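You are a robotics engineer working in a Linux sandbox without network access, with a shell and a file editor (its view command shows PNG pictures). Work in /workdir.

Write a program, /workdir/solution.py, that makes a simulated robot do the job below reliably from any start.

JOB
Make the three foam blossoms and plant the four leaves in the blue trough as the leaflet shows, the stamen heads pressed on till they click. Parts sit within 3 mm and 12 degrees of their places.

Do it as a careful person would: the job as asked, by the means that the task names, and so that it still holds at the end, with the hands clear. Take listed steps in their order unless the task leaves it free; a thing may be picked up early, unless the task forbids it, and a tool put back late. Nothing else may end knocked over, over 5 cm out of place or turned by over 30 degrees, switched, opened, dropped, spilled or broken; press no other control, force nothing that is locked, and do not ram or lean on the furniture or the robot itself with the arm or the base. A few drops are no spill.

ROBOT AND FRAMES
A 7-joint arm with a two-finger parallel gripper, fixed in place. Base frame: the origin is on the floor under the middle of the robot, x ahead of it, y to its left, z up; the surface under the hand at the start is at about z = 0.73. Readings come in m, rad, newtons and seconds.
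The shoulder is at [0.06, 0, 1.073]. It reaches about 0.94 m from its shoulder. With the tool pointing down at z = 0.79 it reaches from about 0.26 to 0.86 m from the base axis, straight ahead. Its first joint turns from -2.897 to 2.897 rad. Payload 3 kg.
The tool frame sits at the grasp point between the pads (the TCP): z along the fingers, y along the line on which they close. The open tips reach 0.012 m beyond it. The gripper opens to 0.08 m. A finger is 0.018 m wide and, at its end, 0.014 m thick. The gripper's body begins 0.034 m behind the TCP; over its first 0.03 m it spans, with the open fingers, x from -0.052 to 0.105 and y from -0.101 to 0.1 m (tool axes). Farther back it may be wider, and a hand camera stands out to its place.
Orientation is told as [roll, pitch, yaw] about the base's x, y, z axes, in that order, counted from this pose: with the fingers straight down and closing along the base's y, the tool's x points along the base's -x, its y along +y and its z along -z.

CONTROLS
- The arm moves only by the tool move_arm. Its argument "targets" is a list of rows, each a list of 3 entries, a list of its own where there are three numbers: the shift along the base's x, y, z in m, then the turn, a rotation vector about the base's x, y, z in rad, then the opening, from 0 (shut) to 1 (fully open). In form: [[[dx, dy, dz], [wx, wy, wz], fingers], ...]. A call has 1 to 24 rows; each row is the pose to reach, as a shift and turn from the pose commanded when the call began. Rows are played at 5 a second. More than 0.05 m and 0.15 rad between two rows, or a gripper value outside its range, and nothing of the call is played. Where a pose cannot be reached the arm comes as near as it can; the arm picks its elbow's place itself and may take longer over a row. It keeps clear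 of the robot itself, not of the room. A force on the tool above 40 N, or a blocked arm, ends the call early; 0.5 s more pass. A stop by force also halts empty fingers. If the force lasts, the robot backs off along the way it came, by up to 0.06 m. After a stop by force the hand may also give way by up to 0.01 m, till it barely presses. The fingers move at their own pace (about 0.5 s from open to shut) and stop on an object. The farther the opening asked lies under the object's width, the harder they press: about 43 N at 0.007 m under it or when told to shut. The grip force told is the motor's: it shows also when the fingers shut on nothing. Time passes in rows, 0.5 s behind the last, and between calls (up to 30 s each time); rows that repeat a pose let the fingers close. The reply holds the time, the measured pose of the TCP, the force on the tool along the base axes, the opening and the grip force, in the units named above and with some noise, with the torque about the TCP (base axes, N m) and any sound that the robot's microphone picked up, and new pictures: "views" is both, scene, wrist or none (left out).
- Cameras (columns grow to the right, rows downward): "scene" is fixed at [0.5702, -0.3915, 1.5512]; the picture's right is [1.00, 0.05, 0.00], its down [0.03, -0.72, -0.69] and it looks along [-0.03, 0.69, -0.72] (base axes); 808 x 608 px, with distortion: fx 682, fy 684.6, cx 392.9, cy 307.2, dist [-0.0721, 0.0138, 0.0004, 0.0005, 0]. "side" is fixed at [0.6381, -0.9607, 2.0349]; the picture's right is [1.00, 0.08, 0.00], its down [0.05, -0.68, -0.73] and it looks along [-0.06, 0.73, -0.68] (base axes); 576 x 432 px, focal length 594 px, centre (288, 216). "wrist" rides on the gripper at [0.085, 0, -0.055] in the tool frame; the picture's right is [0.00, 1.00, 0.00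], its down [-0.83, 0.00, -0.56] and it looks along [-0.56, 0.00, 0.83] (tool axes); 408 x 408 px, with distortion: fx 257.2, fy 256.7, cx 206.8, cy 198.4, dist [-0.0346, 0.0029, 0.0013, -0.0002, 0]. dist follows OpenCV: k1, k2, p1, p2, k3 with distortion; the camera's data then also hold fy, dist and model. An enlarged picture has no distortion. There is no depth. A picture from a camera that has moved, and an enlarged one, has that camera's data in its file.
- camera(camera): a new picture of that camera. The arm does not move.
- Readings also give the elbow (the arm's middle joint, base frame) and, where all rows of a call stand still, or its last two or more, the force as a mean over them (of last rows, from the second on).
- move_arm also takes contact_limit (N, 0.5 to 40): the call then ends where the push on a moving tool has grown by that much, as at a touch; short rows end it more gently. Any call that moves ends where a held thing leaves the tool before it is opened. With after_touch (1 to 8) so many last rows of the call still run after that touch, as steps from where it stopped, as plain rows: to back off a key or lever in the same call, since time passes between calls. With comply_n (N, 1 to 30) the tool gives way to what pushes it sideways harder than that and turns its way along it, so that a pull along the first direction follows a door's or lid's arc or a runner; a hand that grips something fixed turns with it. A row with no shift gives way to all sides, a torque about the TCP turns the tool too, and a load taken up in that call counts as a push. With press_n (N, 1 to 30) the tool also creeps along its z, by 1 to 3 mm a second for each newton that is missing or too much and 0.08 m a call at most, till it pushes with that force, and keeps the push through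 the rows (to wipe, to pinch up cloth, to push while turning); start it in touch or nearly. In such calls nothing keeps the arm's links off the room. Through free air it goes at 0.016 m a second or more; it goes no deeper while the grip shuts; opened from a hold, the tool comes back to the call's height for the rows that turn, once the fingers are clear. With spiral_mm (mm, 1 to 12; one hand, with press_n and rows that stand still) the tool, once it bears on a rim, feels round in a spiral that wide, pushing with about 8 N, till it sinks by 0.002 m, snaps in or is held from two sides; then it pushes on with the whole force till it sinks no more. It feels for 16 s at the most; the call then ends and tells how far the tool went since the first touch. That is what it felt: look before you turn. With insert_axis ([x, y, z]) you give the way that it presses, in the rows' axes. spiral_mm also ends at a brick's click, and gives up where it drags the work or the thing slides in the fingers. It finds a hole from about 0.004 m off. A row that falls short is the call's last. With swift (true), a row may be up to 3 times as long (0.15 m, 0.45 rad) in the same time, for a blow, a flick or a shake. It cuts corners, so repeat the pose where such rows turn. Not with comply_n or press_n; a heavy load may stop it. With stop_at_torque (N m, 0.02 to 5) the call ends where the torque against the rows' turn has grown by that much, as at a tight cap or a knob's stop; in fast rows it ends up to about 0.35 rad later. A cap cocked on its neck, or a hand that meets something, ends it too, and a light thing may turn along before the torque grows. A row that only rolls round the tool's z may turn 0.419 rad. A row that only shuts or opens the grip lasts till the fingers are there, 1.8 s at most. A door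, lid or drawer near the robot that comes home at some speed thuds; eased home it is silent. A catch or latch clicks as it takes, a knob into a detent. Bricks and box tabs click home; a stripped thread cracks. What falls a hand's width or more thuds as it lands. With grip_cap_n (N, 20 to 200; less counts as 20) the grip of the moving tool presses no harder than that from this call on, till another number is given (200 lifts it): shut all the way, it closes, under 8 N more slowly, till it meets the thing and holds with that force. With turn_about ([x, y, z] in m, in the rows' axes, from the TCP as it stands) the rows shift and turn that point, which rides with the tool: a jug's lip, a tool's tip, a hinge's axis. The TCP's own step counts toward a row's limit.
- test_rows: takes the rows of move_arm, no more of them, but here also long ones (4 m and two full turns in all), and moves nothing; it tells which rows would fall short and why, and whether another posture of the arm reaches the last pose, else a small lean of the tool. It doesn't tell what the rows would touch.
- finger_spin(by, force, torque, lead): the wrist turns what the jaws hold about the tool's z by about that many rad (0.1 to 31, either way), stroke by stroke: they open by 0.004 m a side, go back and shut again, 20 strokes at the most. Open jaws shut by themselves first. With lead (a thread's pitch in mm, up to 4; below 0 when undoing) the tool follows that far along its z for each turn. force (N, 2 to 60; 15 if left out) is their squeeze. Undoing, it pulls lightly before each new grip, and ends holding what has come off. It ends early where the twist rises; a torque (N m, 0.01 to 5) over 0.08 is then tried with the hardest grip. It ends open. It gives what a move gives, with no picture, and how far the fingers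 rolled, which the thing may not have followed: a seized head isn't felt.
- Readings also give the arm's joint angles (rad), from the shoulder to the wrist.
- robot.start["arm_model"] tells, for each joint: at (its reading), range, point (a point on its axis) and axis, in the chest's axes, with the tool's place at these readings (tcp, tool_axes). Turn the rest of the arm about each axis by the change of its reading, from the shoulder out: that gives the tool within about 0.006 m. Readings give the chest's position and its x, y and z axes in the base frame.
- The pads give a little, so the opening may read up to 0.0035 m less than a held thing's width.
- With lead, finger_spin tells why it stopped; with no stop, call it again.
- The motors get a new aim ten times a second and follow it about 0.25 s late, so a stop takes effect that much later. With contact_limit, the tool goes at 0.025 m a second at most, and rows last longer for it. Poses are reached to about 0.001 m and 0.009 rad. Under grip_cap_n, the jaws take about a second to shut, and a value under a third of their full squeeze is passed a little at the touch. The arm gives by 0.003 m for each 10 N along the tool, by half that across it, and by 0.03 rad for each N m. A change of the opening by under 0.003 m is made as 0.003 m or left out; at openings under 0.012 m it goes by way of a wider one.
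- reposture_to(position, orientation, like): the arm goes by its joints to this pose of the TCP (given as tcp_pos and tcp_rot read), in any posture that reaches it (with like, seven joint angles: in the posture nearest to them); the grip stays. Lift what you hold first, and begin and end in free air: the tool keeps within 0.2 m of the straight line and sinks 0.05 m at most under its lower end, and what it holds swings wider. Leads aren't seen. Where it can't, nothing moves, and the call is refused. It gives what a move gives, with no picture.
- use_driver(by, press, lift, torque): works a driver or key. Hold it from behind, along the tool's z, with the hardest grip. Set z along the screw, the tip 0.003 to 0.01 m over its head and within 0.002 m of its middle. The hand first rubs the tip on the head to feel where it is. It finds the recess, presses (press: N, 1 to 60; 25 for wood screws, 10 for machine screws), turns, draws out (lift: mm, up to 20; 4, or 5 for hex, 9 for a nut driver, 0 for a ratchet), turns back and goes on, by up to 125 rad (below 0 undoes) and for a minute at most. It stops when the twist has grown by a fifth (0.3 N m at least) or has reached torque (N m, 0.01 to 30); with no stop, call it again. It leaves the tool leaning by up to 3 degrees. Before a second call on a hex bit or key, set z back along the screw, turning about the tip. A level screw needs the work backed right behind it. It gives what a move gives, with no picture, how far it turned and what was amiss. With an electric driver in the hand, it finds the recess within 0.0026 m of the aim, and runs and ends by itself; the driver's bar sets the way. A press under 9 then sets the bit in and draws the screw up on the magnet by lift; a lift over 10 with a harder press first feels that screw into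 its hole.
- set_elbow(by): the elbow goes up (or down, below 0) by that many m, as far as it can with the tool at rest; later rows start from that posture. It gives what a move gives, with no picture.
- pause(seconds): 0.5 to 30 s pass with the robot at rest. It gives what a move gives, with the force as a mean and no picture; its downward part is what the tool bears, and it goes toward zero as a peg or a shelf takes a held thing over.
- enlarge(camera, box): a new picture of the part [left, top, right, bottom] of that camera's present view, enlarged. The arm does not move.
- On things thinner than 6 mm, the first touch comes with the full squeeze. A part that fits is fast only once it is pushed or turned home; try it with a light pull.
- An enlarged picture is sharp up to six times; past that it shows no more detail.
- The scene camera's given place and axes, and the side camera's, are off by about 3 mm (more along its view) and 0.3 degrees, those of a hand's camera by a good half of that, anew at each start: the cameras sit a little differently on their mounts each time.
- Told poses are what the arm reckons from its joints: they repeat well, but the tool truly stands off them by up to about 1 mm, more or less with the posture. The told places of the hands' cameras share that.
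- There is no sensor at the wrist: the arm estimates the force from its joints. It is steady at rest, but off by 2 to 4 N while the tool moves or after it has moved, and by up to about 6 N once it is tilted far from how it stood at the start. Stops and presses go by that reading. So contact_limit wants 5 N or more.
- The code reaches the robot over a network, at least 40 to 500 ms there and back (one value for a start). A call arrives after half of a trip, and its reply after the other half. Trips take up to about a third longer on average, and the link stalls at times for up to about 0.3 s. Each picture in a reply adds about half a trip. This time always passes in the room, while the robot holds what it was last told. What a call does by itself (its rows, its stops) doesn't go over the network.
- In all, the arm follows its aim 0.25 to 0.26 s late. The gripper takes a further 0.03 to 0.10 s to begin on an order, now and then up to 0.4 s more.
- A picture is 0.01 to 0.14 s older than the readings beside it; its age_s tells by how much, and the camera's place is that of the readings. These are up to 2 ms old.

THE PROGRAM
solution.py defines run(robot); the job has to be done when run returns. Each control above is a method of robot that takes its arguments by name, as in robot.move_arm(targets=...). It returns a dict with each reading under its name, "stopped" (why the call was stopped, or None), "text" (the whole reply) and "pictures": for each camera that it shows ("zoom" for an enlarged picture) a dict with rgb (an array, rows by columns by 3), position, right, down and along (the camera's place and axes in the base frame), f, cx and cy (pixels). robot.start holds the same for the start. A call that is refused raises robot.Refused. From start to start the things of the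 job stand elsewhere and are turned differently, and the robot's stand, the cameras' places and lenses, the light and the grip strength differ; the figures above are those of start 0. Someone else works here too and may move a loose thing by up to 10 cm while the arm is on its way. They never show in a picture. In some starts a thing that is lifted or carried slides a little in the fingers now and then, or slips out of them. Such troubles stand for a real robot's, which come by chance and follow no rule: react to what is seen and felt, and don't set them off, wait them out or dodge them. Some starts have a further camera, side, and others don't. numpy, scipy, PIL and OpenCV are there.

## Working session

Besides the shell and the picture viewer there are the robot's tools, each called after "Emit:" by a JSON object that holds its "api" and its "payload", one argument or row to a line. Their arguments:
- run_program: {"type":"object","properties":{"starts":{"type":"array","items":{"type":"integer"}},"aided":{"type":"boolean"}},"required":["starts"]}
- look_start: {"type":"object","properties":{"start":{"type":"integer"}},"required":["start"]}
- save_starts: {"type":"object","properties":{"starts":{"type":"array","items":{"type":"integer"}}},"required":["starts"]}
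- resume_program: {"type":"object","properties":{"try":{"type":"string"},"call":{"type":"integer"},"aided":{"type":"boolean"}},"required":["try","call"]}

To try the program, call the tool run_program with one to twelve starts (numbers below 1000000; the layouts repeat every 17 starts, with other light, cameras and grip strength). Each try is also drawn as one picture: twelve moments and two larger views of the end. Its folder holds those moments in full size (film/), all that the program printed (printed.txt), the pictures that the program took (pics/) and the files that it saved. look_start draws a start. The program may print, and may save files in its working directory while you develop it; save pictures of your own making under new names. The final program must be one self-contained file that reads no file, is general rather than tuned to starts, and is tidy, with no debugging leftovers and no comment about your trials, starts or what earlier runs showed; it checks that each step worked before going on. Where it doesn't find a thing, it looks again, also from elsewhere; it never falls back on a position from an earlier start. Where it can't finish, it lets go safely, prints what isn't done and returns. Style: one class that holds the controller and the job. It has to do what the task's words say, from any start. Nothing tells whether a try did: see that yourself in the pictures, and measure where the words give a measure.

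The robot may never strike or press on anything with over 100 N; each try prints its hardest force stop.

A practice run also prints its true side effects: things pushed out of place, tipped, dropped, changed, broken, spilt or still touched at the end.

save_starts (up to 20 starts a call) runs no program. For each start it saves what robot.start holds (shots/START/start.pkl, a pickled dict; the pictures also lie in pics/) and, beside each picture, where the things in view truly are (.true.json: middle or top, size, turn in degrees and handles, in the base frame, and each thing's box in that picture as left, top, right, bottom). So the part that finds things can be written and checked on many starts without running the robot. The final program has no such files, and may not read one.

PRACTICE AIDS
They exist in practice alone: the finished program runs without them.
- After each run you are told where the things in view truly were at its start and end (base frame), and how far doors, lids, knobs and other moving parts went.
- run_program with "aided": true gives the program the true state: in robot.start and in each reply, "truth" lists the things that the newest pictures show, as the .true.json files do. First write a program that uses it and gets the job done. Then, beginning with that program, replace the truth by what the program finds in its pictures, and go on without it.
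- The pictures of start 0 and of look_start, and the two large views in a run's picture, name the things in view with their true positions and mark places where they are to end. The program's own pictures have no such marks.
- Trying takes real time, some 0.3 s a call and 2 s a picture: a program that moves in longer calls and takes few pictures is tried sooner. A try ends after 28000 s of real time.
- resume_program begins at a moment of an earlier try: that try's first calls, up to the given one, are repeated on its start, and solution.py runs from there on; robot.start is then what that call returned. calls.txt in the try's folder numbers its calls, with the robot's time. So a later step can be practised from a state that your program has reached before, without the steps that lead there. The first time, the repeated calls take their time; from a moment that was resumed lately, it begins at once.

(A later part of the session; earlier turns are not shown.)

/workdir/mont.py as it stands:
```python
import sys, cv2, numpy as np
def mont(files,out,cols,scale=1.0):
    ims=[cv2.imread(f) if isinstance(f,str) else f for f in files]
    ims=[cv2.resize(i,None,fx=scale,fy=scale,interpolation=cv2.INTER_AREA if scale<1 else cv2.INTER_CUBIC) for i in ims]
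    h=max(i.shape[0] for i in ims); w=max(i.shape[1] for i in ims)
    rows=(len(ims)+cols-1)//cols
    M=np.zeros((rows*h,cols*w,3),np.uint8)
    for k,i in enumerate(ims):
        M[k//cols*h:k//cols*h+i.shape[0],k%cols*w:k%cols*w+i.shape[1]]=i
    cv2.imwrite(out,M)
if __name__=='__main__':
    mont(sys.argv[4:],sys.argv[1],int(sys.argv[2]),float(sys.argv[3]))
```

```bash
cd /workdir; cut -c1-230 runs/024_start12/log.txt | sed -n 1,140p
```

```text
leaflet [-234.3081  197.6919]
 look1 0.9s [-440.   60.  -35.] large[-463  -38] large?[-374  -25] ['d001']
 look1 1.0s [-440. -160.  -35.] large[-397 -140] large[-463  -38] head?[-301 -170] large?[-392  -33] head?[-290  -78] ['d002']
 look1 4.7s [-250. -160.  -35.] large[-397 -140] medium[-270  -78] medium[-293 -170] medium[-191 -201] calyx[-197 -125] large?[-371  -32] small?[-194  -70] ['d003']
 look1 0.2s [-250.   60.  -35.] medium[-270  -78] large?[-372  -30] small?[-202  -67] ['d004']
 look1 2.9s [  0.  90. -35.] calyx[-19 117] calyx[-78 117] ['d005']
 look1 0.9s [ -70. -160.  -35.] medium[-191 -201] small[-189  -66] small[ -69 -109] calyx[-197 -125] small?[  71 -116] ['d006']
 look1 2.0s [ 110. -160.  -35.] leaf[ 202 -130] small[  79 -117] ['d007']
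 look1 3.8s [240.  70. -35.] leaf[197  61] leaf[309 104] head[367  41] head?[338 -19] ['d008']
 look1 0.2s [ 290. -160.  -35.] leaf[ 202 -130] head?[335 -26] ['d009']
 look1 4.1s [ 430. -160.  -35.] leaf[420 -37] head[339 -28] head[373 -65] ['d010']
 look1 0.2s [430.  70. -35.] leaf[309 104] leaf[420 -37] head[339 -28] head[367  41] head[373 -65] ['d011']
survey {'calyx': 3, 'leaf': 4, 'large': 2, 'medium': 3, 'head': 3, 'small': 3} clues 1
== leaf 2 cpu28 real65 #48 t72 tcp[468.5  69.2 141.8] ln34 w80.2 g0.0 F[-0.5 -1.1  1.3]
 look2 3.0s [197.  61. -27.] leaf[197  60] ['d012', 'd013']
 plan 0.5s xyz[179.4  77.4 -25.3] yaw-45.5 tilt23.7 -> home xyz[-45. -30.   0.] yaw-105.0 tilt0.0 c1.6 G [-6.5 -1.1 18. ] th0 ln24 w12
  held moved1.0 [ 7.5  0.4 18.4] xyz[178.5  77.5  19.8] yaw-49.9 tilt22.2 fit0.98 n1 sq0.22 d014 #68 t102 tcp[178.4  76.4  39.9] ln23 w9.1 g4.2 F[-0.6 -1.1  0.2]
  held moved0.1 [ 7.5  0.4 18.4] xyz[-45.1 -29.6  24.7] yaw-105.1 tilt0.2 fit0.95 n1 sq0.22 d015 #74 t110 tcp[-45.  -22.7  43.3] ln1 w9.1 g4.6 F[0.3 1.6 0.3]
  hover home xyz[-45. -30.   0.] yaw-105.0 tilt0.0
  held moved2.0 [ 6.6  0.3 17. ] xyz[-43.9 -30.3  23.5] yaw-105.9 tilt1.1 fit0.96 n1 sq0.21 d016 #78 t114 tcp[-43.6 -24.   40.7] ln1 w9.1 g4.3 F[-1.   1.  -1.9]
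  lower False #78 t114 tcp[-43.6 -24.   40.7] ln1 w9.1 g4.3 F[-1.   1.  -1.9]
  held moved0.2 [ 6.5  0.3 16.9] xyz[-45.3 -30.5  24.8] yaw-104.8 tilt0.7 fit0.89 n1 sq0.20 d017 #81 t116 tcp[-45.  -24.1  42.1] ln1 w9.1 g4.6 F[-0.6 -0.6  1.2]
  hover home xyz[-45. -30.   0.] yaw-105.0 tilt0.0
  held moved0.2 [ 6.5  0.3 16.9] xyz[-45.1 -29.8  11.9] yaw-105.3 tilt0.4 fit0.97 n1 sq0.21 d018 #84 t119 tcp[-44.7 -23.2  29. ] ln1 w9.1 g4.4 F[-1.  -0.1  0.1]
  lower True #85 t120 tcp[-44.3 -23.3  16.5] ln1 w9.1 g4.7 F[-3.   0.1  0.4]
  SITS d0.8 a5.2 xyz[-45.5 -29.4   0.2] yaw-104.2 tilt5.2 fit0.99 n6 sq-0.00 d019
== leaf 3 cpu33 real109 #88 t124 tcp[-42.9 -22.9  51.6] ln1 w20.9 g0.0 F[-0.9 -1.3 -2.3]
 look2 2.8s [ 202. -130.  -30.] leaf[ 200 -128] ['d020', 'd021']
 plan 0.7s xyz[ 221.6 -118.2  -26.8] yaw-155.9 tilt28.8 -> home xyz[ 45. -30.   0.] yaw-75.0 tilt0.0 c1.5 G [-6.5  1.1 18. ] th0 ln29 w12
  !! travel no free way | #97 t136 tcp[231.4 -94.1  31.3] ln40 w20.9 g0.0 F[-0.4  0.8  1.2] 
  recovered #98 t138 tcp[231.4 -94.7  62. ] ln40 w20.9 g0.0 F[ 0.4  0.2 -2.1]
== leaf 3 cpu37 real120 #98 t138 tcp[231.4 -94.7  62. ] ln40 w20.9 g0.0 F[ 0.4  0.2 -2.1]
 look2 2.9s [309. 104. -24.] leaf[307 105] head[367  41] ['d022', 'd023']
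 plan 2.7s xyz[328.3  94.9 -32.8] yaw167.4 tilt90.6 -> stand xyz[-125.   -30.     7.2] yaw180.0 tilt0.0 c11.6 G [2.9 8.  6.2] th77 ln14 w12
  held moved1.0 [-3.8  0.1  8.9] xyz[328.9  96.5  12. ] yaw166.2 tilt90.5 fit0.94 n1 sq0.20 d024 #119 t171 tcp[330.1 100.6  19.7] ln14 w9.1 g4.7 F[-3.2  0.1 -2. ]
  held moved0.3 [-3.9  0.2  9. ] xyz[-124.3  -28.7   26.5] yaw99.6 tilt0.6 fit0.88 n1 sq0.21 d025 #126 t181 tcp[-133.1  -28.2   31.1] ln77 w9.1 g4.5 F[ 0.3 -1.4  1.1]
  hover stand xyz[-125.   -30.     7.2] yaw100.0 tilt0.0
    stop 128 stopped in row 5: the force on the tool changed by as much as was asked; the commanded pos
  held moved0.3 [-3.8  0.1  9.1] xyz[-124.3  -29.3   14.9] yaw100.4 tilt0.5 fit0.96 n1 sq0.22 d026 #129 t184 tcp[-133.3  -28.9   19.2] ln78 w9.1 g4.4 F[-0.7  1.   3.2]
    stop 130 stopped in row 3: the force on the tool changed by as much as was asked; the commanded pos
  lower True #130 t185 tcp[-133.9  -28.4   18.4] ln77 w9.1 g4.0 F[-1.6  1.3  3.6]
== leaf 3 cpu44 real162 #132 t189 tcp[-167.6  -23.8   26.3] ln77 w20.9 g0.1 F[ 0.7 -0.3  0.9]
    SOUND 134 ['heard: thud']
 look2 0.4s [-130.   -6.   17.]  ['d027', 'd028']
 look1 2.5s [-130.   -6.   17.] medium[-270  -78] medium[-293 -170] small[ -69 -109] leaf[-160  -75] calyx[-19 117] calyx[-197 -125] calyx[-78 117] small[-195  -66] ['d029']
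 look2 4.0s [-160.  -75.  -18.] medium[-270  -78] medium[-293 -170] leaf[-161  -77] small[-195  -67] calyx[-197 -125] ['d030', 'd031']
 plan 1.0s xyz[-159.3  -52.2  -19.9] yaw-87.5 tilt143.7 -> rest xyz[-265.3   15.9  -31.8] yaw-60.0 tilt90.0 c13.8 G [2.8 7.6 2.8] th99 ln45 w12
  !! study_held the leaf is not in the fingers | #157 t225 tcp[-167.6  -55.    28. ] ln45 w8.0 g0.0 F[-1.5 -0.2 -1.1] fit0.69 n1 sq-0.00 d032
 look1 0.9s [-440.   60.  -35.] large[-465  -40] large?[-391  -34] ['d033']
 look1 1.0s [-440. -160.  -35.] large[-398 -142] large[-465  -40] large?[-373  -33] head?[-301 -172] head?[-291  -79] ['d034']
 look1 6.3s [-250. -160.  -35.] large[-398 -142] medium[-271  -79] medium[-295 -172] small[-199  -68] medium[-192 -204] leaf[-161  -77] calyx[-200 -126] large?[-372  -33] ['d035']
 look1 0.2s [-250.   60.  -35.] medium[-271  -79] small[-199  -68] leaf[-161  -77] large?[-384  -18] ['d036']
 look1 2.8s [  0.  90. -35.] calyx[-78 114] calyx[-21 115] ['d037']
 look1 2.5s [ -70. -160.  -35.] small[  75 -118] small[ -72 -110] medium[-192 -204] leaf[-161  -77] calyx[-200 -126] leaf[-164  -81] ['d038']
 look1 1.8s [ 110. -160.  -35.] leaf[ 197 -130] small[  75 -118] small[ -72 -110] ['d039']
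 look1 1.5s [240.  70. -35.] head[363  40] head?[332 -27] ['d040']
 look1 2.7s [ 290. -160.  -35.] leaf[ 197 -130] head[333 -27] head[370 -66] leaf?[401 -54] ['d041']
 look1 1.4s [ 430. -160.  -35.] leaf[416 -38] head[370 -66] ['d042']
 look1 0.2s [430.  70. -35.] leaf[416 -38] head[333 -27] head[370 -66] head[363  40] large?[433 231] ['d043']
survey {'calyx': 3, 'leaf': 4, 'large': 2, 'medium': 3, 'head': 3, 'small': 3} clues 2
  recovered #181 t270 tcp[396.1  50.6 141.3] ln34 w50.5 g0.1 F[-0.8 -0.1 -0.1]
== leaf 3 cpu76 real242 #181 t270 tcp[396.1  50.6 141.3] ln34 w50.5 g0.1 F[-0.8 -0.1 -0.1]
 look2 3.0s [416. -38. -31.] leaf[417 -37] head[370 -66] ['d044', 'd045']
 plan 1.2s xyz[415.8 -13.6 -38.7] yaw-74.7 tilt90.3 -> stand xyz[-125.   -30.     7.2] yaw100.0 tilt0.0 c8.6 G [ 3.7 10.3  6.3] th66 ln24 w12
  held moved1.7 [-1.4  0.2 11. ] xyz[415.  -13.9   6.4] yaw-75.7 tilt90.0 fit0.95 n1 sq0.19 d046 #201 t299 tcp[409.4 -15.8  16.1] ln24 w9.5 g2.8 F[-1.   1.1 -1.2]
  held moved0.2 [-1.4  0.2 10.9] xyz[123.6 -29.2  26.5] yaw-99.9 tilt0.3 fit0.97 n1 sq0.19 d047 #207 t306 tcp[132.4 -35.5  31.1] ln66 w9.5 g3.3 F[-0.1 -3.   2.8]
  hover stand xyz[125.  -30.    8.6] yaw-100.0 tilt0.0
  held moved0.8 [-0.7  0.3 10.9] xyz[123.3 -28.   14.3] yaw-100.6 tilt0.8 fit0.96 n1 sq0.18 d048 #210 t309 tcp[132.  -34.8  18.5] ln67 w9.5 g2.9 F[ 0.7 -1.4  7. ]
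  lower True #211 t310 tcp[133.4 -35.4  13.7] ln66 w9.5 g2.8 F[ 0.3 -2.8  7.7]
== leaf 3 cpu81 real279 #213 t313 tcp[160.  -52.7  27. ] ln66 w21.3 g0.1 F[-0.8  0.4  0.9]
 look2 2.7s [121. -54.  12.] leaf[ 197 -130] small[  75 -118] leaf?[118 -52] ['d049', 'd050']
 look1 2.1s [121. -54.  12.] small[  79 -116] leaf[117 -52] calyx[-21 115] leaf?[ 182 -140] ['d051']
 look2 2.8s [117. -52. -15.] leaf[118 -52] ['d052', 'd053']
  !! plan no way to take the leaf | #230 t334 tcp[126.8 -81.2  55.7] ln23 w21.3 g0.0 F[-0.6  0.5  1.2] xyz[139.3 -58.3 -26. ] yaw154.1 tilt123.9
  recovered #231 t341 tcp[127.3 -81.   85.3] ln23 w21.3 g0.0 F[ 0.  -1.7 -0.8]
== leaf 3 cpu91 real306 #231 t341 tcp[127.3 -81.   85.3] ln23 w21.3 g0.0 F[ 0.  -1.7 -0.8]
 look2 3.8s [-161.  -77.  -34.] leaf[-164  -80] small[-197  -66] calyx[-200 -126] ['d054', 'd055']
 plan 1.9s xyz[-162.4  -55.4  -17.5] yaw-93.1 tilt172.1 -> rest xyz[-265.6   16.4  -22.5] yaw-63.5 tilt110.0 c17.3 G [ 2.3  6.4 -1.2] th132 ln46 w12
    stop 249 stopped in row 4: the held thing left the tool; the commanded pose is now the measured one
  !! study_held the leaf is not in the fingers | #252 t373 tcp[-172.1  -56.6   28.8] ln46 w8.4 g0.0 F[-0.6 -1.6  0.3] fit0.84 n1 sq-0.00 d056
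 look1 0.8s [-440.   60.  -35.] large[-466  -37] large?[-392  -34] ['d057']
 look1 1.0s [-440. -160.  -35.] large[-399 -142] large[-466  -37] large?[-373  -33] head?[-302 -172] head?[-291  -79] ['d058']
 look1 5.7s [-250. -160.  -35.] large[-399 -142] medium[-271  -80] medium[-295 -172] medium[-193 -203] small[-199  -68] leaf[-163  -79] calyx[-201 -126] large?[-373  -34] ['d059']
 look1 0.2s [-250.   60.  -35.] medium[-271  -80] small[-199  -68] leaf[-163  -79] large?[-384  -18] ['d060']
 look1 2.7s [  0.  90. -35.] calyx[-78 113] calyx[-21 115] ['d061']
 look1 2.0s [ -70. -160.  -35.] medium[-193 -203] small[-199  -68] small[ -71 -110] leaf[-163  -79] calyx[-201 -126] small?[  71 -118] ['d062']
 look1 4.6s [ 110. -160.  -35.] leaf[ 199 -131] small[  78 -119] leaf[117 -55] large?[ 195 -205] ['d063']
 look1 3.4s [240.  70. -35.] head[364  40] head[332 -24] large?[191   4] ['d064']
 look1 1.4s [ 290. -160.  -35.] leaf[ 199 -131] head[369 -68] head[332 -24] large?[ 195 -205] ['d065']
 look1 0.2s [ 430. -160.  -35.] head[369 -68] ['d066']
 look1 0.2s [430.  70. -35.] head[369 -68] head[364  40] head[332 -24] large?[433 231] ['d067']
survey {'calyx': 3, 'leaf': 3, 'large': 2, 'medium': 3, 'head': 3, 'small': 3} clues 4
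  recovered #278 t422 tcp[396.1  50.7 141.5] ln34 w49.4 g0.0 F[-0.4 -1.2  1.3]
== leaf 3 cpu121 real382 #278 t422 tcp[396.1  50.7 141.5] ln34 w49.4 g0.0 F[-0.4 -1.2  1.3]
 look2 3.0s [ 199. -131.  -30.] leaf[ 199 -130] ['d068', 'd069']
 plan 0.9s xyz[ 220.9 -120.   -24. ] yaw-155.0 tilt28.8 -> home xyz[ 45. -30.   0.] yaw-75.0 tilt0.0 c1.5 G [-6.5  1.1 18. ] th0 ln29 w12
    stop 292 stopped in row 4: the held thing left the tool; the commanded pose is now the measured one
  !! study_held the leaf is not in the fingers | #295 t447 tcp[ 218.4 -121.3   40.4] ln29 w9.5 g0.0 F[-1.7 -0.8 -1.4] fit0.88 n1 sq-0.00 d070
 look1 0.6s [-440.   60.  -35.] large[-466  -38] ['d071']
 look1 0.9s [-440. -160.  -35.] large[-399 -142] large[-466  -38] large?[-373  -33] head?[-302 -172] head?[-291  -79] ['d072']
 look1 6.6s [-250. -160.  -35.] large[-399 -142] medium[-271  -79] medium[-295 -172] small[-199  -68] leaf[-166  -82] medium[-194 -203] calyx[-201 -126] large?[-373  -33] ['d073']
 look1 0.2s [-250.   60.  -35.] medium[-271  -79] small[-199  -68] leaf[-166  -82] large?[-384  -19] ['d074']
 look1 2.8s [  0.  90. -35.] calyx[-21 115] calyx[-79 114] ['d075']
 look1 0.6s [ -70. -160.  -35.] small[-199  -68] small[ -71 -110] leaf[-166  -82] medium[-194 -203] calyx[-201 -126] small?[  71 -118] ['d076']
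 look1 4.8s [ 110. -160.  -35.] leaf[ 197 -129] small[  77 -119] leaf[116 -55] large?[ 190 -206] ['d077']
 look1 3.3s [240.  70. -35.] head[332 -25] head[365  39] large?[190   2] ['d078']
 look1 1.7s [ 290. -160.  -35.] leaf[ 197 -129] head[332 -25] head[369 -68] large?[ 190 -206] ['d079']
 look1 0.2s [ 430. -160.  -35.] head[369 -68] ['d080']
 look1 0.2s [430.  70. -35.] head[332 -25] head[369 -68] head[365  39] large?[433 230] ['d081']
survey {'calyx': 3, 'leaf': 3, 'large': 2, 'medium': 3, 'head': 3, 'small': 3} clues 4
  recovered #325 t505 tcp[395.6  51.  141. ] ln34 w49.4 g0.1 F[ 0.2 -1.9  0.7]
== leaf 3 cpu149 real455 #325 t505 tcp[395.6  51.  141. ] ln34 w49.4 g0.1 F[ 0.2 -1.9  0.7]
 look2 2.9s [116. -55. -14.] leaf?[117 -53] ['d082', 'd083']
 look1 2.1s [116. -55. -14.] small[  77 -118] leaf[116 -54] large?[ 190 -206] leaf?[ 170 -136] ['d084']
 look2 3.0s [-166.  -82.  -21.] medium[-271  -79] medium[-295 -172] leaf[-165  -81] small[-198  -67] calyx[-201 -126] ['d085', 'd086']
 plan 1.7s xyz[-163.2  -56.5  -20.3] yaw-95.0 tilt171.9 -> rest xyz[-265.6   16.4  -22.5] yaw-63.5 tilt110.0 c17.5 G [ 2.3  6.4 -1.2] th132 ln46 w12
    stop 351 stopped in row 4: the held thing left the tool; the commanded pose is now the measured one
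  !! study_held the leaf is not in the fingers | #354 t551 tcp[-170.3  -57.8   26. ] ln46 w8.7 g0.0 F[ 0.1 -0.4 -0.5] fit0.91 n1 sq0.00 d087
 look1 1.0s [-440.   60.  -35.] large[-465  -39] large?[-391  -34] ['d088']
 look1 1.1s [-440. -160.  -35.] large[-399 -142] large[-465  -39] large?[-373  -33] head?[-302 -172] head?[-291  -79] ['d089']
 look1 6.3s [-250. -160.  -35.] large[-399 -142] medium[-271  -80] medium[-296 -171] medium[-193 -204] small[-199  -68] leaf[-172  -80] calyx[-201 -126] small?[ -72 -110] large?[-354  -44] ['d090']
 look1 1.6s [-250.   60.  -35.] medium[-271  -80] small[-199  -68] leaf[-172  -80] calyx[-80 113] calyx[-201 -126] large?[-364  -31] ['d091']
 look1 1.5s [  0.  90. -35.] calyx[-80 113] calyx[-22 116] ['d092']
 look1 0.7s [ -70. -160.  -35.] medium[-193 -204] small[ -73 -109] small[-199  -68] leaf[-172  -80] calyx[-201 -126] small?[  71 -120] large?[-218 -198] ['d093']
 look1 3.5s [ 110. -160.  -35.] leaf[ 197 -127] small[  76 -117] leaf[115 -54] ['d094']
 look1 2.7s [240.  70. -35.] leaf[115 -54] head[331 -23] head[364  41] head?[369 -62] ['d095']
 look1 1.3s [ 290. -160.  -35.] leaf[ 197 -127] head[331 -23] head[370 -65] ['d096']
 look1 0.2s [ 430. -160.  -35.] head[331 -23] head[370 -65] ['d097']
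 look1 0.2s [430.  70. -35.] head[331 -23] head[364  41] head[370 -65] ['d098']
survey {'calyx': 3, 'leaf': 3, 'large': 2, 'medium': 3, 'head': 3, 'small': 3} clues 2
  recovered #379 t595 tcp[390.8  70.5 141.2] ln34 w50.2 g0.0 F[ 0.2 -1.3  1. ]
== leaf 3 cpu181 real539 #379 t595 tcp[390.8  70.5 141.2] ln34 w50.2 g0.0 F[ 0.2 -1.3  1. ]
 look2 3.0s [ 197. -127.  -29.] leaf[ 198 -126] ['d099', 'd100']
 plan 0.7s xyz[ 220.4 -118.5  -25.6] yaw-161.3 tilt29.6 -> home xyz[ 45. -30.   0.] yaw-75.0 tilt0.0 c1.5 G [-6.5  1.1 18. ] th0 ln30 w12
  !! travel it found no way there; nothing moved | #391 t614 tcp[ 181.  -230.8   32.5] ln36 w20.9 g0.1 F[-0.7  0.4  0.8] 
  recovered #392 t615 tcp[ 180.5 -231.1   61.7] ln36 w20.9 g0.1 F[-1.1 -0.1  0.6]
== leaf 3 cpu185 real554 #392 t615 tcp[ 180.5 -231.1   61.7] ln36 w20.9 g0.1 F[-1.1 -0.1  0.6]
 look2 3.0s [115. -54. -14.] small[  76 -117] leaf?[117 -51] ['d101', 'd102']
 look1 2.1s [115. -54. -14.] small[  79 -116] leaf[118 -52] leaf?[ 184 -140] ['d103']
 look2 3.5s [-172.  -80.  -19.] small[-197  -64] leaf[-170  -77] calyx[-201 -126] ['d104', 'd105']
```

View /workdir/start0/pics/000_scene.png

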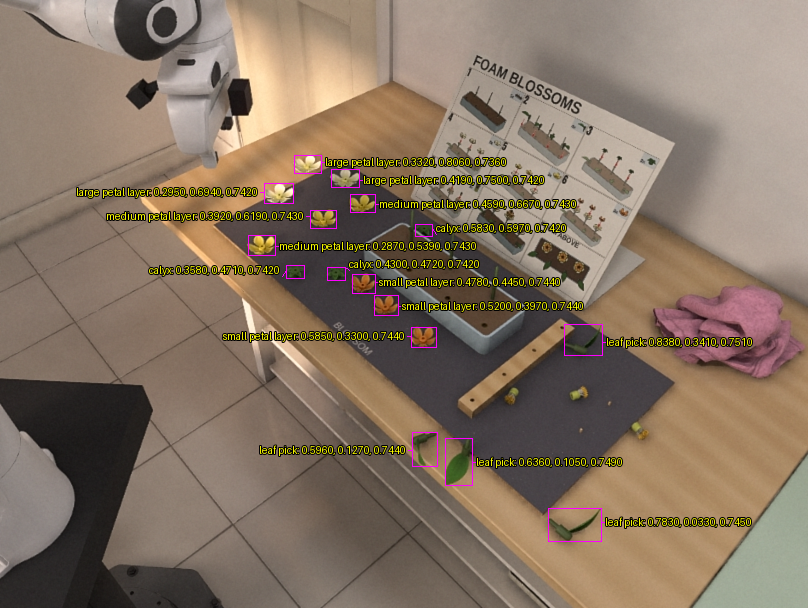

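```bash
cd /workdir; R=runs/024_start12; python mont.py v/a.png 4 1 $R/d015.jpg $R/d016.jpg $R/d018.jpg $R/d019.jpg $R/d025.jpg $R/d026.jpg $R/d047.jpg $R/d048.jpg $R/d049.jpg $R/d052.jpg $R/d032.jpg $R/d070.jpg; cut -c1-230 runs/024_start16/log.txt | grep -v '^ look1' | sed -n 1,70p
```

```text
leaflet [-234.6476  197.3524]
survey {'calyx': 3, 'leaf': 4, 'large': np.int64(1), 'medium': 2, 'head': 3, 'small': 3} clues 4
== leaf 2 cpu30 real70 #48 t77 tcp[449.7  36.8 141.1] ln34 w79.9 g0.1 F[ 1.1 -0.7 -0.8]
 look2 2.9s [201.  40. -33.] leaf[200  41] head[298  52] ['d012', 'd013']
 plan 0.8s xyz[223.5  43.8 -26.6] yaw-171.4 tilt30.9 -> home xyz[-45. -30.   0.] yaw-105.0 tilt0.0 c3.1 G [-6.6  0.  18. ] th0 ln31 w12
    stop 68 stopped in row 4: the held thing left the tool; the commanded pose is now the measured one
  held moved2.1 [-6.6 -0.6 16.8] xyz[220.8  43.2  20.6] yaw-174.3 tilt29.4 fit0.83 n1 sq0.19 d014 #72 t110 tcp[216.   44.4  38.1] ln30 w9.7 g2.6 F[ 0.8 -0.4  0.6]
  held moved0.3 [-6.5 -0.7 16.6] xyz[-42.8 -28.9  25.1] yaw-104.9 tilt0.4 fit0.82 n1 sq0.20 d015 #78 t118 tcp[-42.8 -23.2  41.7] ln1 w9.7 g2.5 F[-0.1  0.8  0.9]
  hover home xyz[-45. -30.   0.] yaw-105.0 tilt0.0
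  held moved1.5 [-6.8 -1.  16.2] xyz[-44.3 -29.5  11.5] yaw-109.1 tilt1.7 fit0.84 n1 sq0.20 d016 #81 t121 tcp[-44. -24.  28.] ln2 w9.7 g2.1 F[-1.   1.   0.9]
  lower True #82 t122 tcp[-43.6 -23.7  18.1] ln2 w9.7 g2.4 F[-3.   0.6  2.8]
  !! sits badly d1.8 a9.6 xyz[-45.8 -30.8   1.4] yaw-114.6 tilt4.5 fit0.99 n6 sq0.00 d017
== leaf 2 cpu35 real110 #85 t126 tcp[-43.8 -25.4  51.7] ln2 w20.9 g0.1 F[-0.1 -0.8 -1.4]
 look2 4.4s [-56. -53.   4.] leaf[-85 -57] leaf[-57 -54] small[-133 -107] calyx[-201  -19] ['d018', 'd019']
 plan 0.5s xyz[-46.5 -31.4   1.1] yaw-114.4 tilt4.5 -> home xyz[-45. -30.   0.] yaw-105.0 tilt0.0 c0.9 G [-6.5 -1.1 13. ] th0 ln5 w12
    stop 100 stopped in row 4: the held thing left the tool; the commanded pose is now the measured one
  held moved1.6 [-7.4 -0.5 13.1] xyz[-45.6 -31.2  45.5] yaw-111.8 tilt1.6 fit0.87 n1 sq0.39 d020 #104 t152 tcp[-45.1 -25.9  59.1] ln5 w6.5 g22.3 F[ 0.9 -0.8  0.5]
  held moved0.2 [-7.4 -0.5 13.1] xyz[-43.  -29.   24.7] yaw-105.3 tilt0.1 fit0.85 n1 sq0.39 d021 #109 t157 tcp[-43.8 -22.8  38.2] ln3 w6.5 g21.9 F[ 0.4 -0.7  0.4]
  hover home xyz[-45. -30.   0.] yaw-105.0 tilt0.0
    stop 111 stopped in row 5: the force on the tool changed by as much as was asked; the commanded pos
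  held moved0.2 [-7.5 -0.5 13. ] xyz[-41.8 -29.9  24.8] yaw-105.0 tilt0.5 fit0.80 n1 sq0.39 d022 #113 t161 tcp[-42.2 -23.6  38.3] ln3 w6.5 g21.5 F[-1.3 -0.7 -1. ]
  lower False #113 t161 tcp[-42.2 -23.6  38.3] ln3 w6.5 g21.5 F[-1.3 -0.7 -1. ]
  held moved0.1 [-7.5 -0.4 13. ] xyz[-42.4 -29.4  24.7] yaw-105.0 tilt0.1 fit0.84 n1 sq0.39 d023 #116 t163 tcp[-42.9 -23.6  38.1] ln4 w6.5 g21.7 F[-1.3  0.4  0.4]
  hover home xyz[-45. -30.   0.] yaw-105.0 tilt0.0
    stop 118 stopped in row 4: the force on the tool changed by as much as was asked; the commanded pos
  held moved0.4 [-7.6 -0.4 12.8] xyz[-43.8 -29.1  25.3] yaw-105.5 tilt1.3 fit0.85 n1 sq0.39 d024 #120 t167 tcp[-44.5 -23.   38.8] ln3 w6.5 g22.5 F[0.6 1.  0.2]
  lower False #120 t167 tcp[-44.5 -23.   38.8] ln3 w6.5 g22.5 F[0.6 1.  0.2]
  held moved0.2 [-7.7 -0.4 12.7] xyz[-42.7 -29.4  24.2] yaw-105.1 tilt0.8 fit0.84 n1 sq0.39 d025 #123 t169 tcp[-43.1 -23.6  37.5] ln5 w6.5 g21.5 F[-0.8 -1.9 -0.6]
  hover home xyz[-45. -30.   0.] yaw-105.0 tilt0.0
    stop 125 stopped in row 5: the force on the tool changed by as much as was asked; the commanded pos
  held moved0.5 [-7.8 -0.5 12.7] xyz[-42.3 -29.4  25.9] yaw-106.3 tilt1.4 fit0.83 n1 sq0.39 d026 #127 t173 tcp[-42.9 -23.8  39.4] ln5 w6.5 g22.2 F[ 1.6 -1.1  1.1]
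  lower False #127 t173 tcp[-42.9 -23.8  39.4] ln5 w6.5 g22.2 F[ 1.6 -1.1  1.1]
  held moved0.1 [-7.8 -0.4 12.6] xyz[-43.4 -29.6  25.2] yaw-104.9 tilt0.3 fit0.87 n1 sq0.39 d027 #130 t176 tcp[-44.1 -23.8  38.6] ln6 w6.5 g21.6 F[ 1.1 -0.  -0.2]
  hover home xyz[-45. -30.   0.] yaw-105.0 tilt0.0
    stop 132 stopped in row 5: the force on the tool changed by as much as was asked; the commanded pos
  held moved0.5 [-7.9 -0.4 12.5] xyz[-43.1 -29.4  23.8] yaw-105.5 tilt1.7 fit0.83 n1 sq0.38 d028 #134 t180 tcp[-43.6 -23.7  36.8] ln6 w6.5 g22.4 F[-0.4  0.7 -1.6]
  lower False #134 t180 tcp[-43.6 -23.7  36.8] ln6 w6.5 g22.4 F[-0.4  0.7 -1.6]
  recovered #146 t197 tcp[-250.   -13.2  136.4] ln34 w21.6 g0.0 F[ 1.1 -0.   0.6]
== leaf 2 cpu45 real178 #146 t197 tcp[-250.   -13.2  136.4] ln34 w21.6 g0.0 F[ 1.1 -0.   0.6]
 look2 0.5s [-85. -57. -12.]  ['d030', 'd031']
 look2 3.3s [-263.  -26.  -23.] leaf[-265  -27] calyx[-203  -19] ['d033', 'd034']
 plan 1.2s xyz[-275.3   -6.1  -34.8] yaw-50.8 tilt91.7 -> stand xyz[-125.   -30.     7.2] yaw100.0 tilt0.0 c8.4 G [3.2 8.9 6.3] th66 ln26 w12
    stop 173 stopped in row 4: the held thing left the tool; the commanded pose is now the measured one
  held moved1.7 [-1.9 -0.7 10.4] xyz[-276.2   -4.8   12. ] yaw-51.9 tilt91.9 fit0.93 n1 sq0.15 d035 #177 t251 tcp[-281.6   -8.7   20.5] ln25 w9.7 g2.9 F[1.2 0.2 0.7]
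  held moved0.2 [-2.  -0.7 10.3] xyz[-123.7  -30.8   26. ] yaw100.0 tilt0.7 fit0.97 n1 sq0.16 d036 #184 t260 tcp[-134.   -28.4   30.9] ln67 w9.7 g2.7 F[-1.   2.1  2.4]
  hover stand xyz[-125.   -30.     8.6] yaw100.0 tilt0.0
  held moved0.4 [-1.8 -0.6 10.4] xyz[-122.8  -31.2   13.6] yaw99.9 tilt0.8 fit0.97 n1 sq0.15 d037 #187 t263 tcp[-133.2  -28.3   18. ] ln67 w9.7 g2.7 F[1.2 1.1 6.6]
  lower True #188 t264 tcp[-133.5  -28.3   14.7] ln67 w9.7 g3.2 F[-1.1  0.7  5.4]
== leaf 2 cpu55 real234 #190 t268 tcp[-164.8  -21.1   27.4] ln67 w20.9 g0.1 F[0.4 0.1 2.3]
 look2 5.0s [-129.   -6.   13.] small[-135 -108] calyx[-203  -19] calyx[-210   62] leaf?[-121   25] large?[-312 -113] ['d038', 'd039']
 look2 7.0s [-122.   24.   22.] medium[-286  148] calyx[-206  -18] calyx[-212   60] leaf?[-122   23] ['d041', 'd042']
 look2 6.8s [-121.   22.   22.] medium[-286  148] leaf[-121   23] calyx[-214   61] leaf?[-199  -23] ['d044', 'd045']
 plan 4.1s xyz[-134.2    1.8   19. ] yaw60.8 tilt156.1 -> rest xyz[-274.4    3.6  -22.5] yaw116.5 tilt110.0 c17.7 G [2.7 7.5 0.5] th165 ln10 w12
    stop 227 stopped in row 4: the held thing left the tool; the commanded pose is now the measured one
  held moved3.6 [-9.5 -0.4  0.9] xyz[-134.2    3.2   65.6] yaw63.6 tilt160.4 fit0.61 n15 sq0.36 d046 #231 t339 tcp[-126.6    1.8   68. ] ln10 w6.5 g22.0 F[-0.1  0.1  1.1]
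  held moved0.8 [-9.5 -0.4  1.2] xyz[-270.     4.6   -7.2] yaw114.3 tilt131.9 fit0.73 n15 sq0.37 d047 #236 t347 tcp[-267.1    8.7   -1. ] ln38 w6.5 g21.6 F[0.4 0.5 0.9]
  hover rest xyz[-273.1    4.4  -17. ] yaw113.5 tilt130.0
  lower True #238 t349 tcp[-267.7    7.7  -10.8] ln41 w6.5 g21.6 F[-0.1  0.2  0.6]
== leaf 2 cpu86 real320 #240 t353 tcp[-286.7   -4.5   15.3] ln41 w21.2 g0.1 F[-0.3 -0.4  0.5]
 look2 2.7s [-279.   28.  -17.] leaf[-285   20] head?[-373  121] ['d048', 'd049']
 plan 1.0s xyz[-275.2   -1.6  -36.5] yaw127.7 tilt90.9 -> stand xyz[125.  -30.    7.2] yaw-100.0 tilt0.0 c8.8 G [ 3.7 10.3  6.3] th66 ln25 w12
    stop 257 stopped in row 1: the held thing left the tool; the commanded pose is now the measured one
    stop 258 stopped in row 3: the held thing left the tool; the commanded pose is now the measured one
  !! study_held the leaf is not in the fingers | #260 t378 tcp[-271.1    2.4   20. ] ln25 w9.4 g0.0 F[-0.4  1.  -1.3] fit0.68 n1 sq-0.00 d050
survey {'calyx': 2, 'leaf': 4, 'large': 3, 'medium': 3, 'head': 3, 'small': 3} clues 3
  recovered #284 t426 tcp[396.1  50.3 140.8] ln34 w50.4 g0.1 F[0.4 0.1 0.8]
== leaf 2 cpu114 real392 #284 t426 tcp[396.1  50.3 140.8] ln34 w50.4 g0.1 F[0.4 0.1 0.8]
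 look2 2.7s [ 192. -147.  -25.] leaf[ 197 -144] ['d062', 'd063']
 plan 0.6s xyz[ 219.8 -137.5  -25.1] yaw-163.7 tilt30.7 -> home xyz[-45. -30.   0.] yaw-105.0 tilt0.0 c2.6 G [-6.6  0.  18. ] th0 ln31 w12
    stop 302 stopped in row 4: the held thing left the tool; the commanded pose is now the measured one
```

View /workdir/v/a.png

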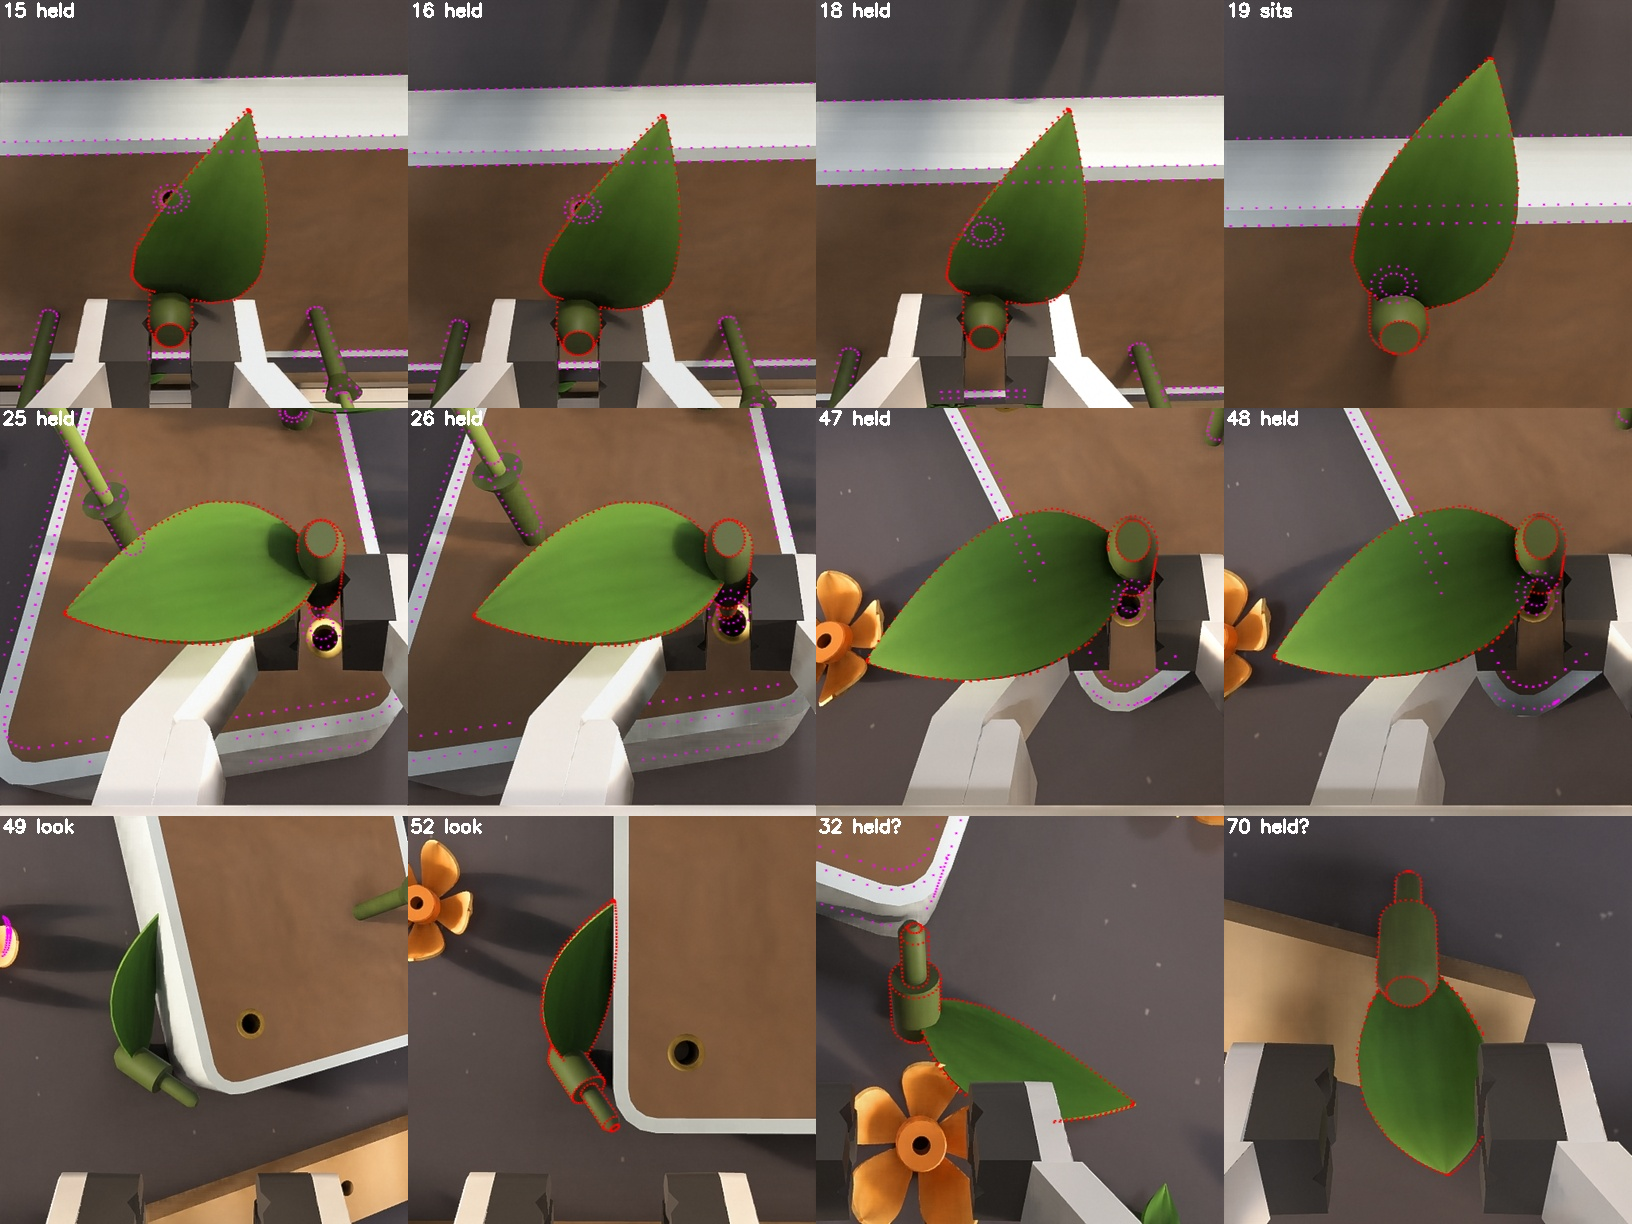

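```bash
cd /workdir; R=runs/024_start16; python mont.py v/a.png 4 1 $R/d015.jpg $R/d016.jpg $R/d017.jpg $R/d020.jpg $R/d021.jpg $R/d022.jpg $R/d036.jpg $R/d037.jpg $R/d038.jpg $R/d039.jpg $R/d041.jpg $R/d050.jpg; sed -n 105,116p $R/calls.txt | cut -c1-260; cat src/e_find.py | sed -n 25,49p
```

```text
105 154.0 s reposture_to
106 154.9 s reposture_to
107 155.9 s reposture_to
108 156.9 s move_arm
109 157.0 s enlarge
110 158.1 s move_arm
111 159.7 s move_arm
112 160.8 s move_arm
113 161.0 s enlarge
114 162.1 s reposture_to
115 163.1 s move_arm
116 163.2 s enlarge
            scores.append(cv2.filter2D(rim_like, -1, (rim / rim.sum() - soil / soil.sum()).astype(np.float32)))
        score = np.minimum(*scores) + scores[1]
        best = np.unravel_index(score.argmax(), score.shape)
        guesses.append((score[best], pose(points[best]) @ spin(degrees)))
    guesses.sort(key=lambda guess: -guess[0])
    return [T if T[:2, 1] @ T[:2, 3] > 0 else T @ spin(180) for _, T in guesses[:count]]


def calibrate(views, world, mount, reaches):
    """The trough's pose and the hand camera's true seat, from pictures of the trough."""
    doubt = np.array([30, 30, 30, 0.5, 0.5, 50, 2, 2, 2, 5, 5, 5]) * MM
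    offset = np.zeros(12)
    for reach in reaches:
        rows = []
        for view in views:
            view.eye, view.screens = view.told @ mount, view.screens[:1]
            points, gradient, miss, weight, span = edge_equations(view, MODELS["trough"], world, reach * MM)
            axes = view.eye[:3, :3]
            jacobian = np.hstack([gradient, np.cross(points - world[:3, 3], gradient), -gradient @ axes,
                                  -np.cross(points - view.eye[:3, 3], gradient) @ axes])
            rows.append((jacobian, miss, weight * 0.2, np.full(len(miss), max(0.5, span / 5))))
        step = robust_step(*map(np.concatenate, zip(*rows)), doubt ** -2.0, offset)
        offset += step
        world, mount = nudged(world, step[:6]), mount @ nudged(np.eye(4), step[6:])
    return world, mount, edge_fit(MODELS["trough"], world, views)
```

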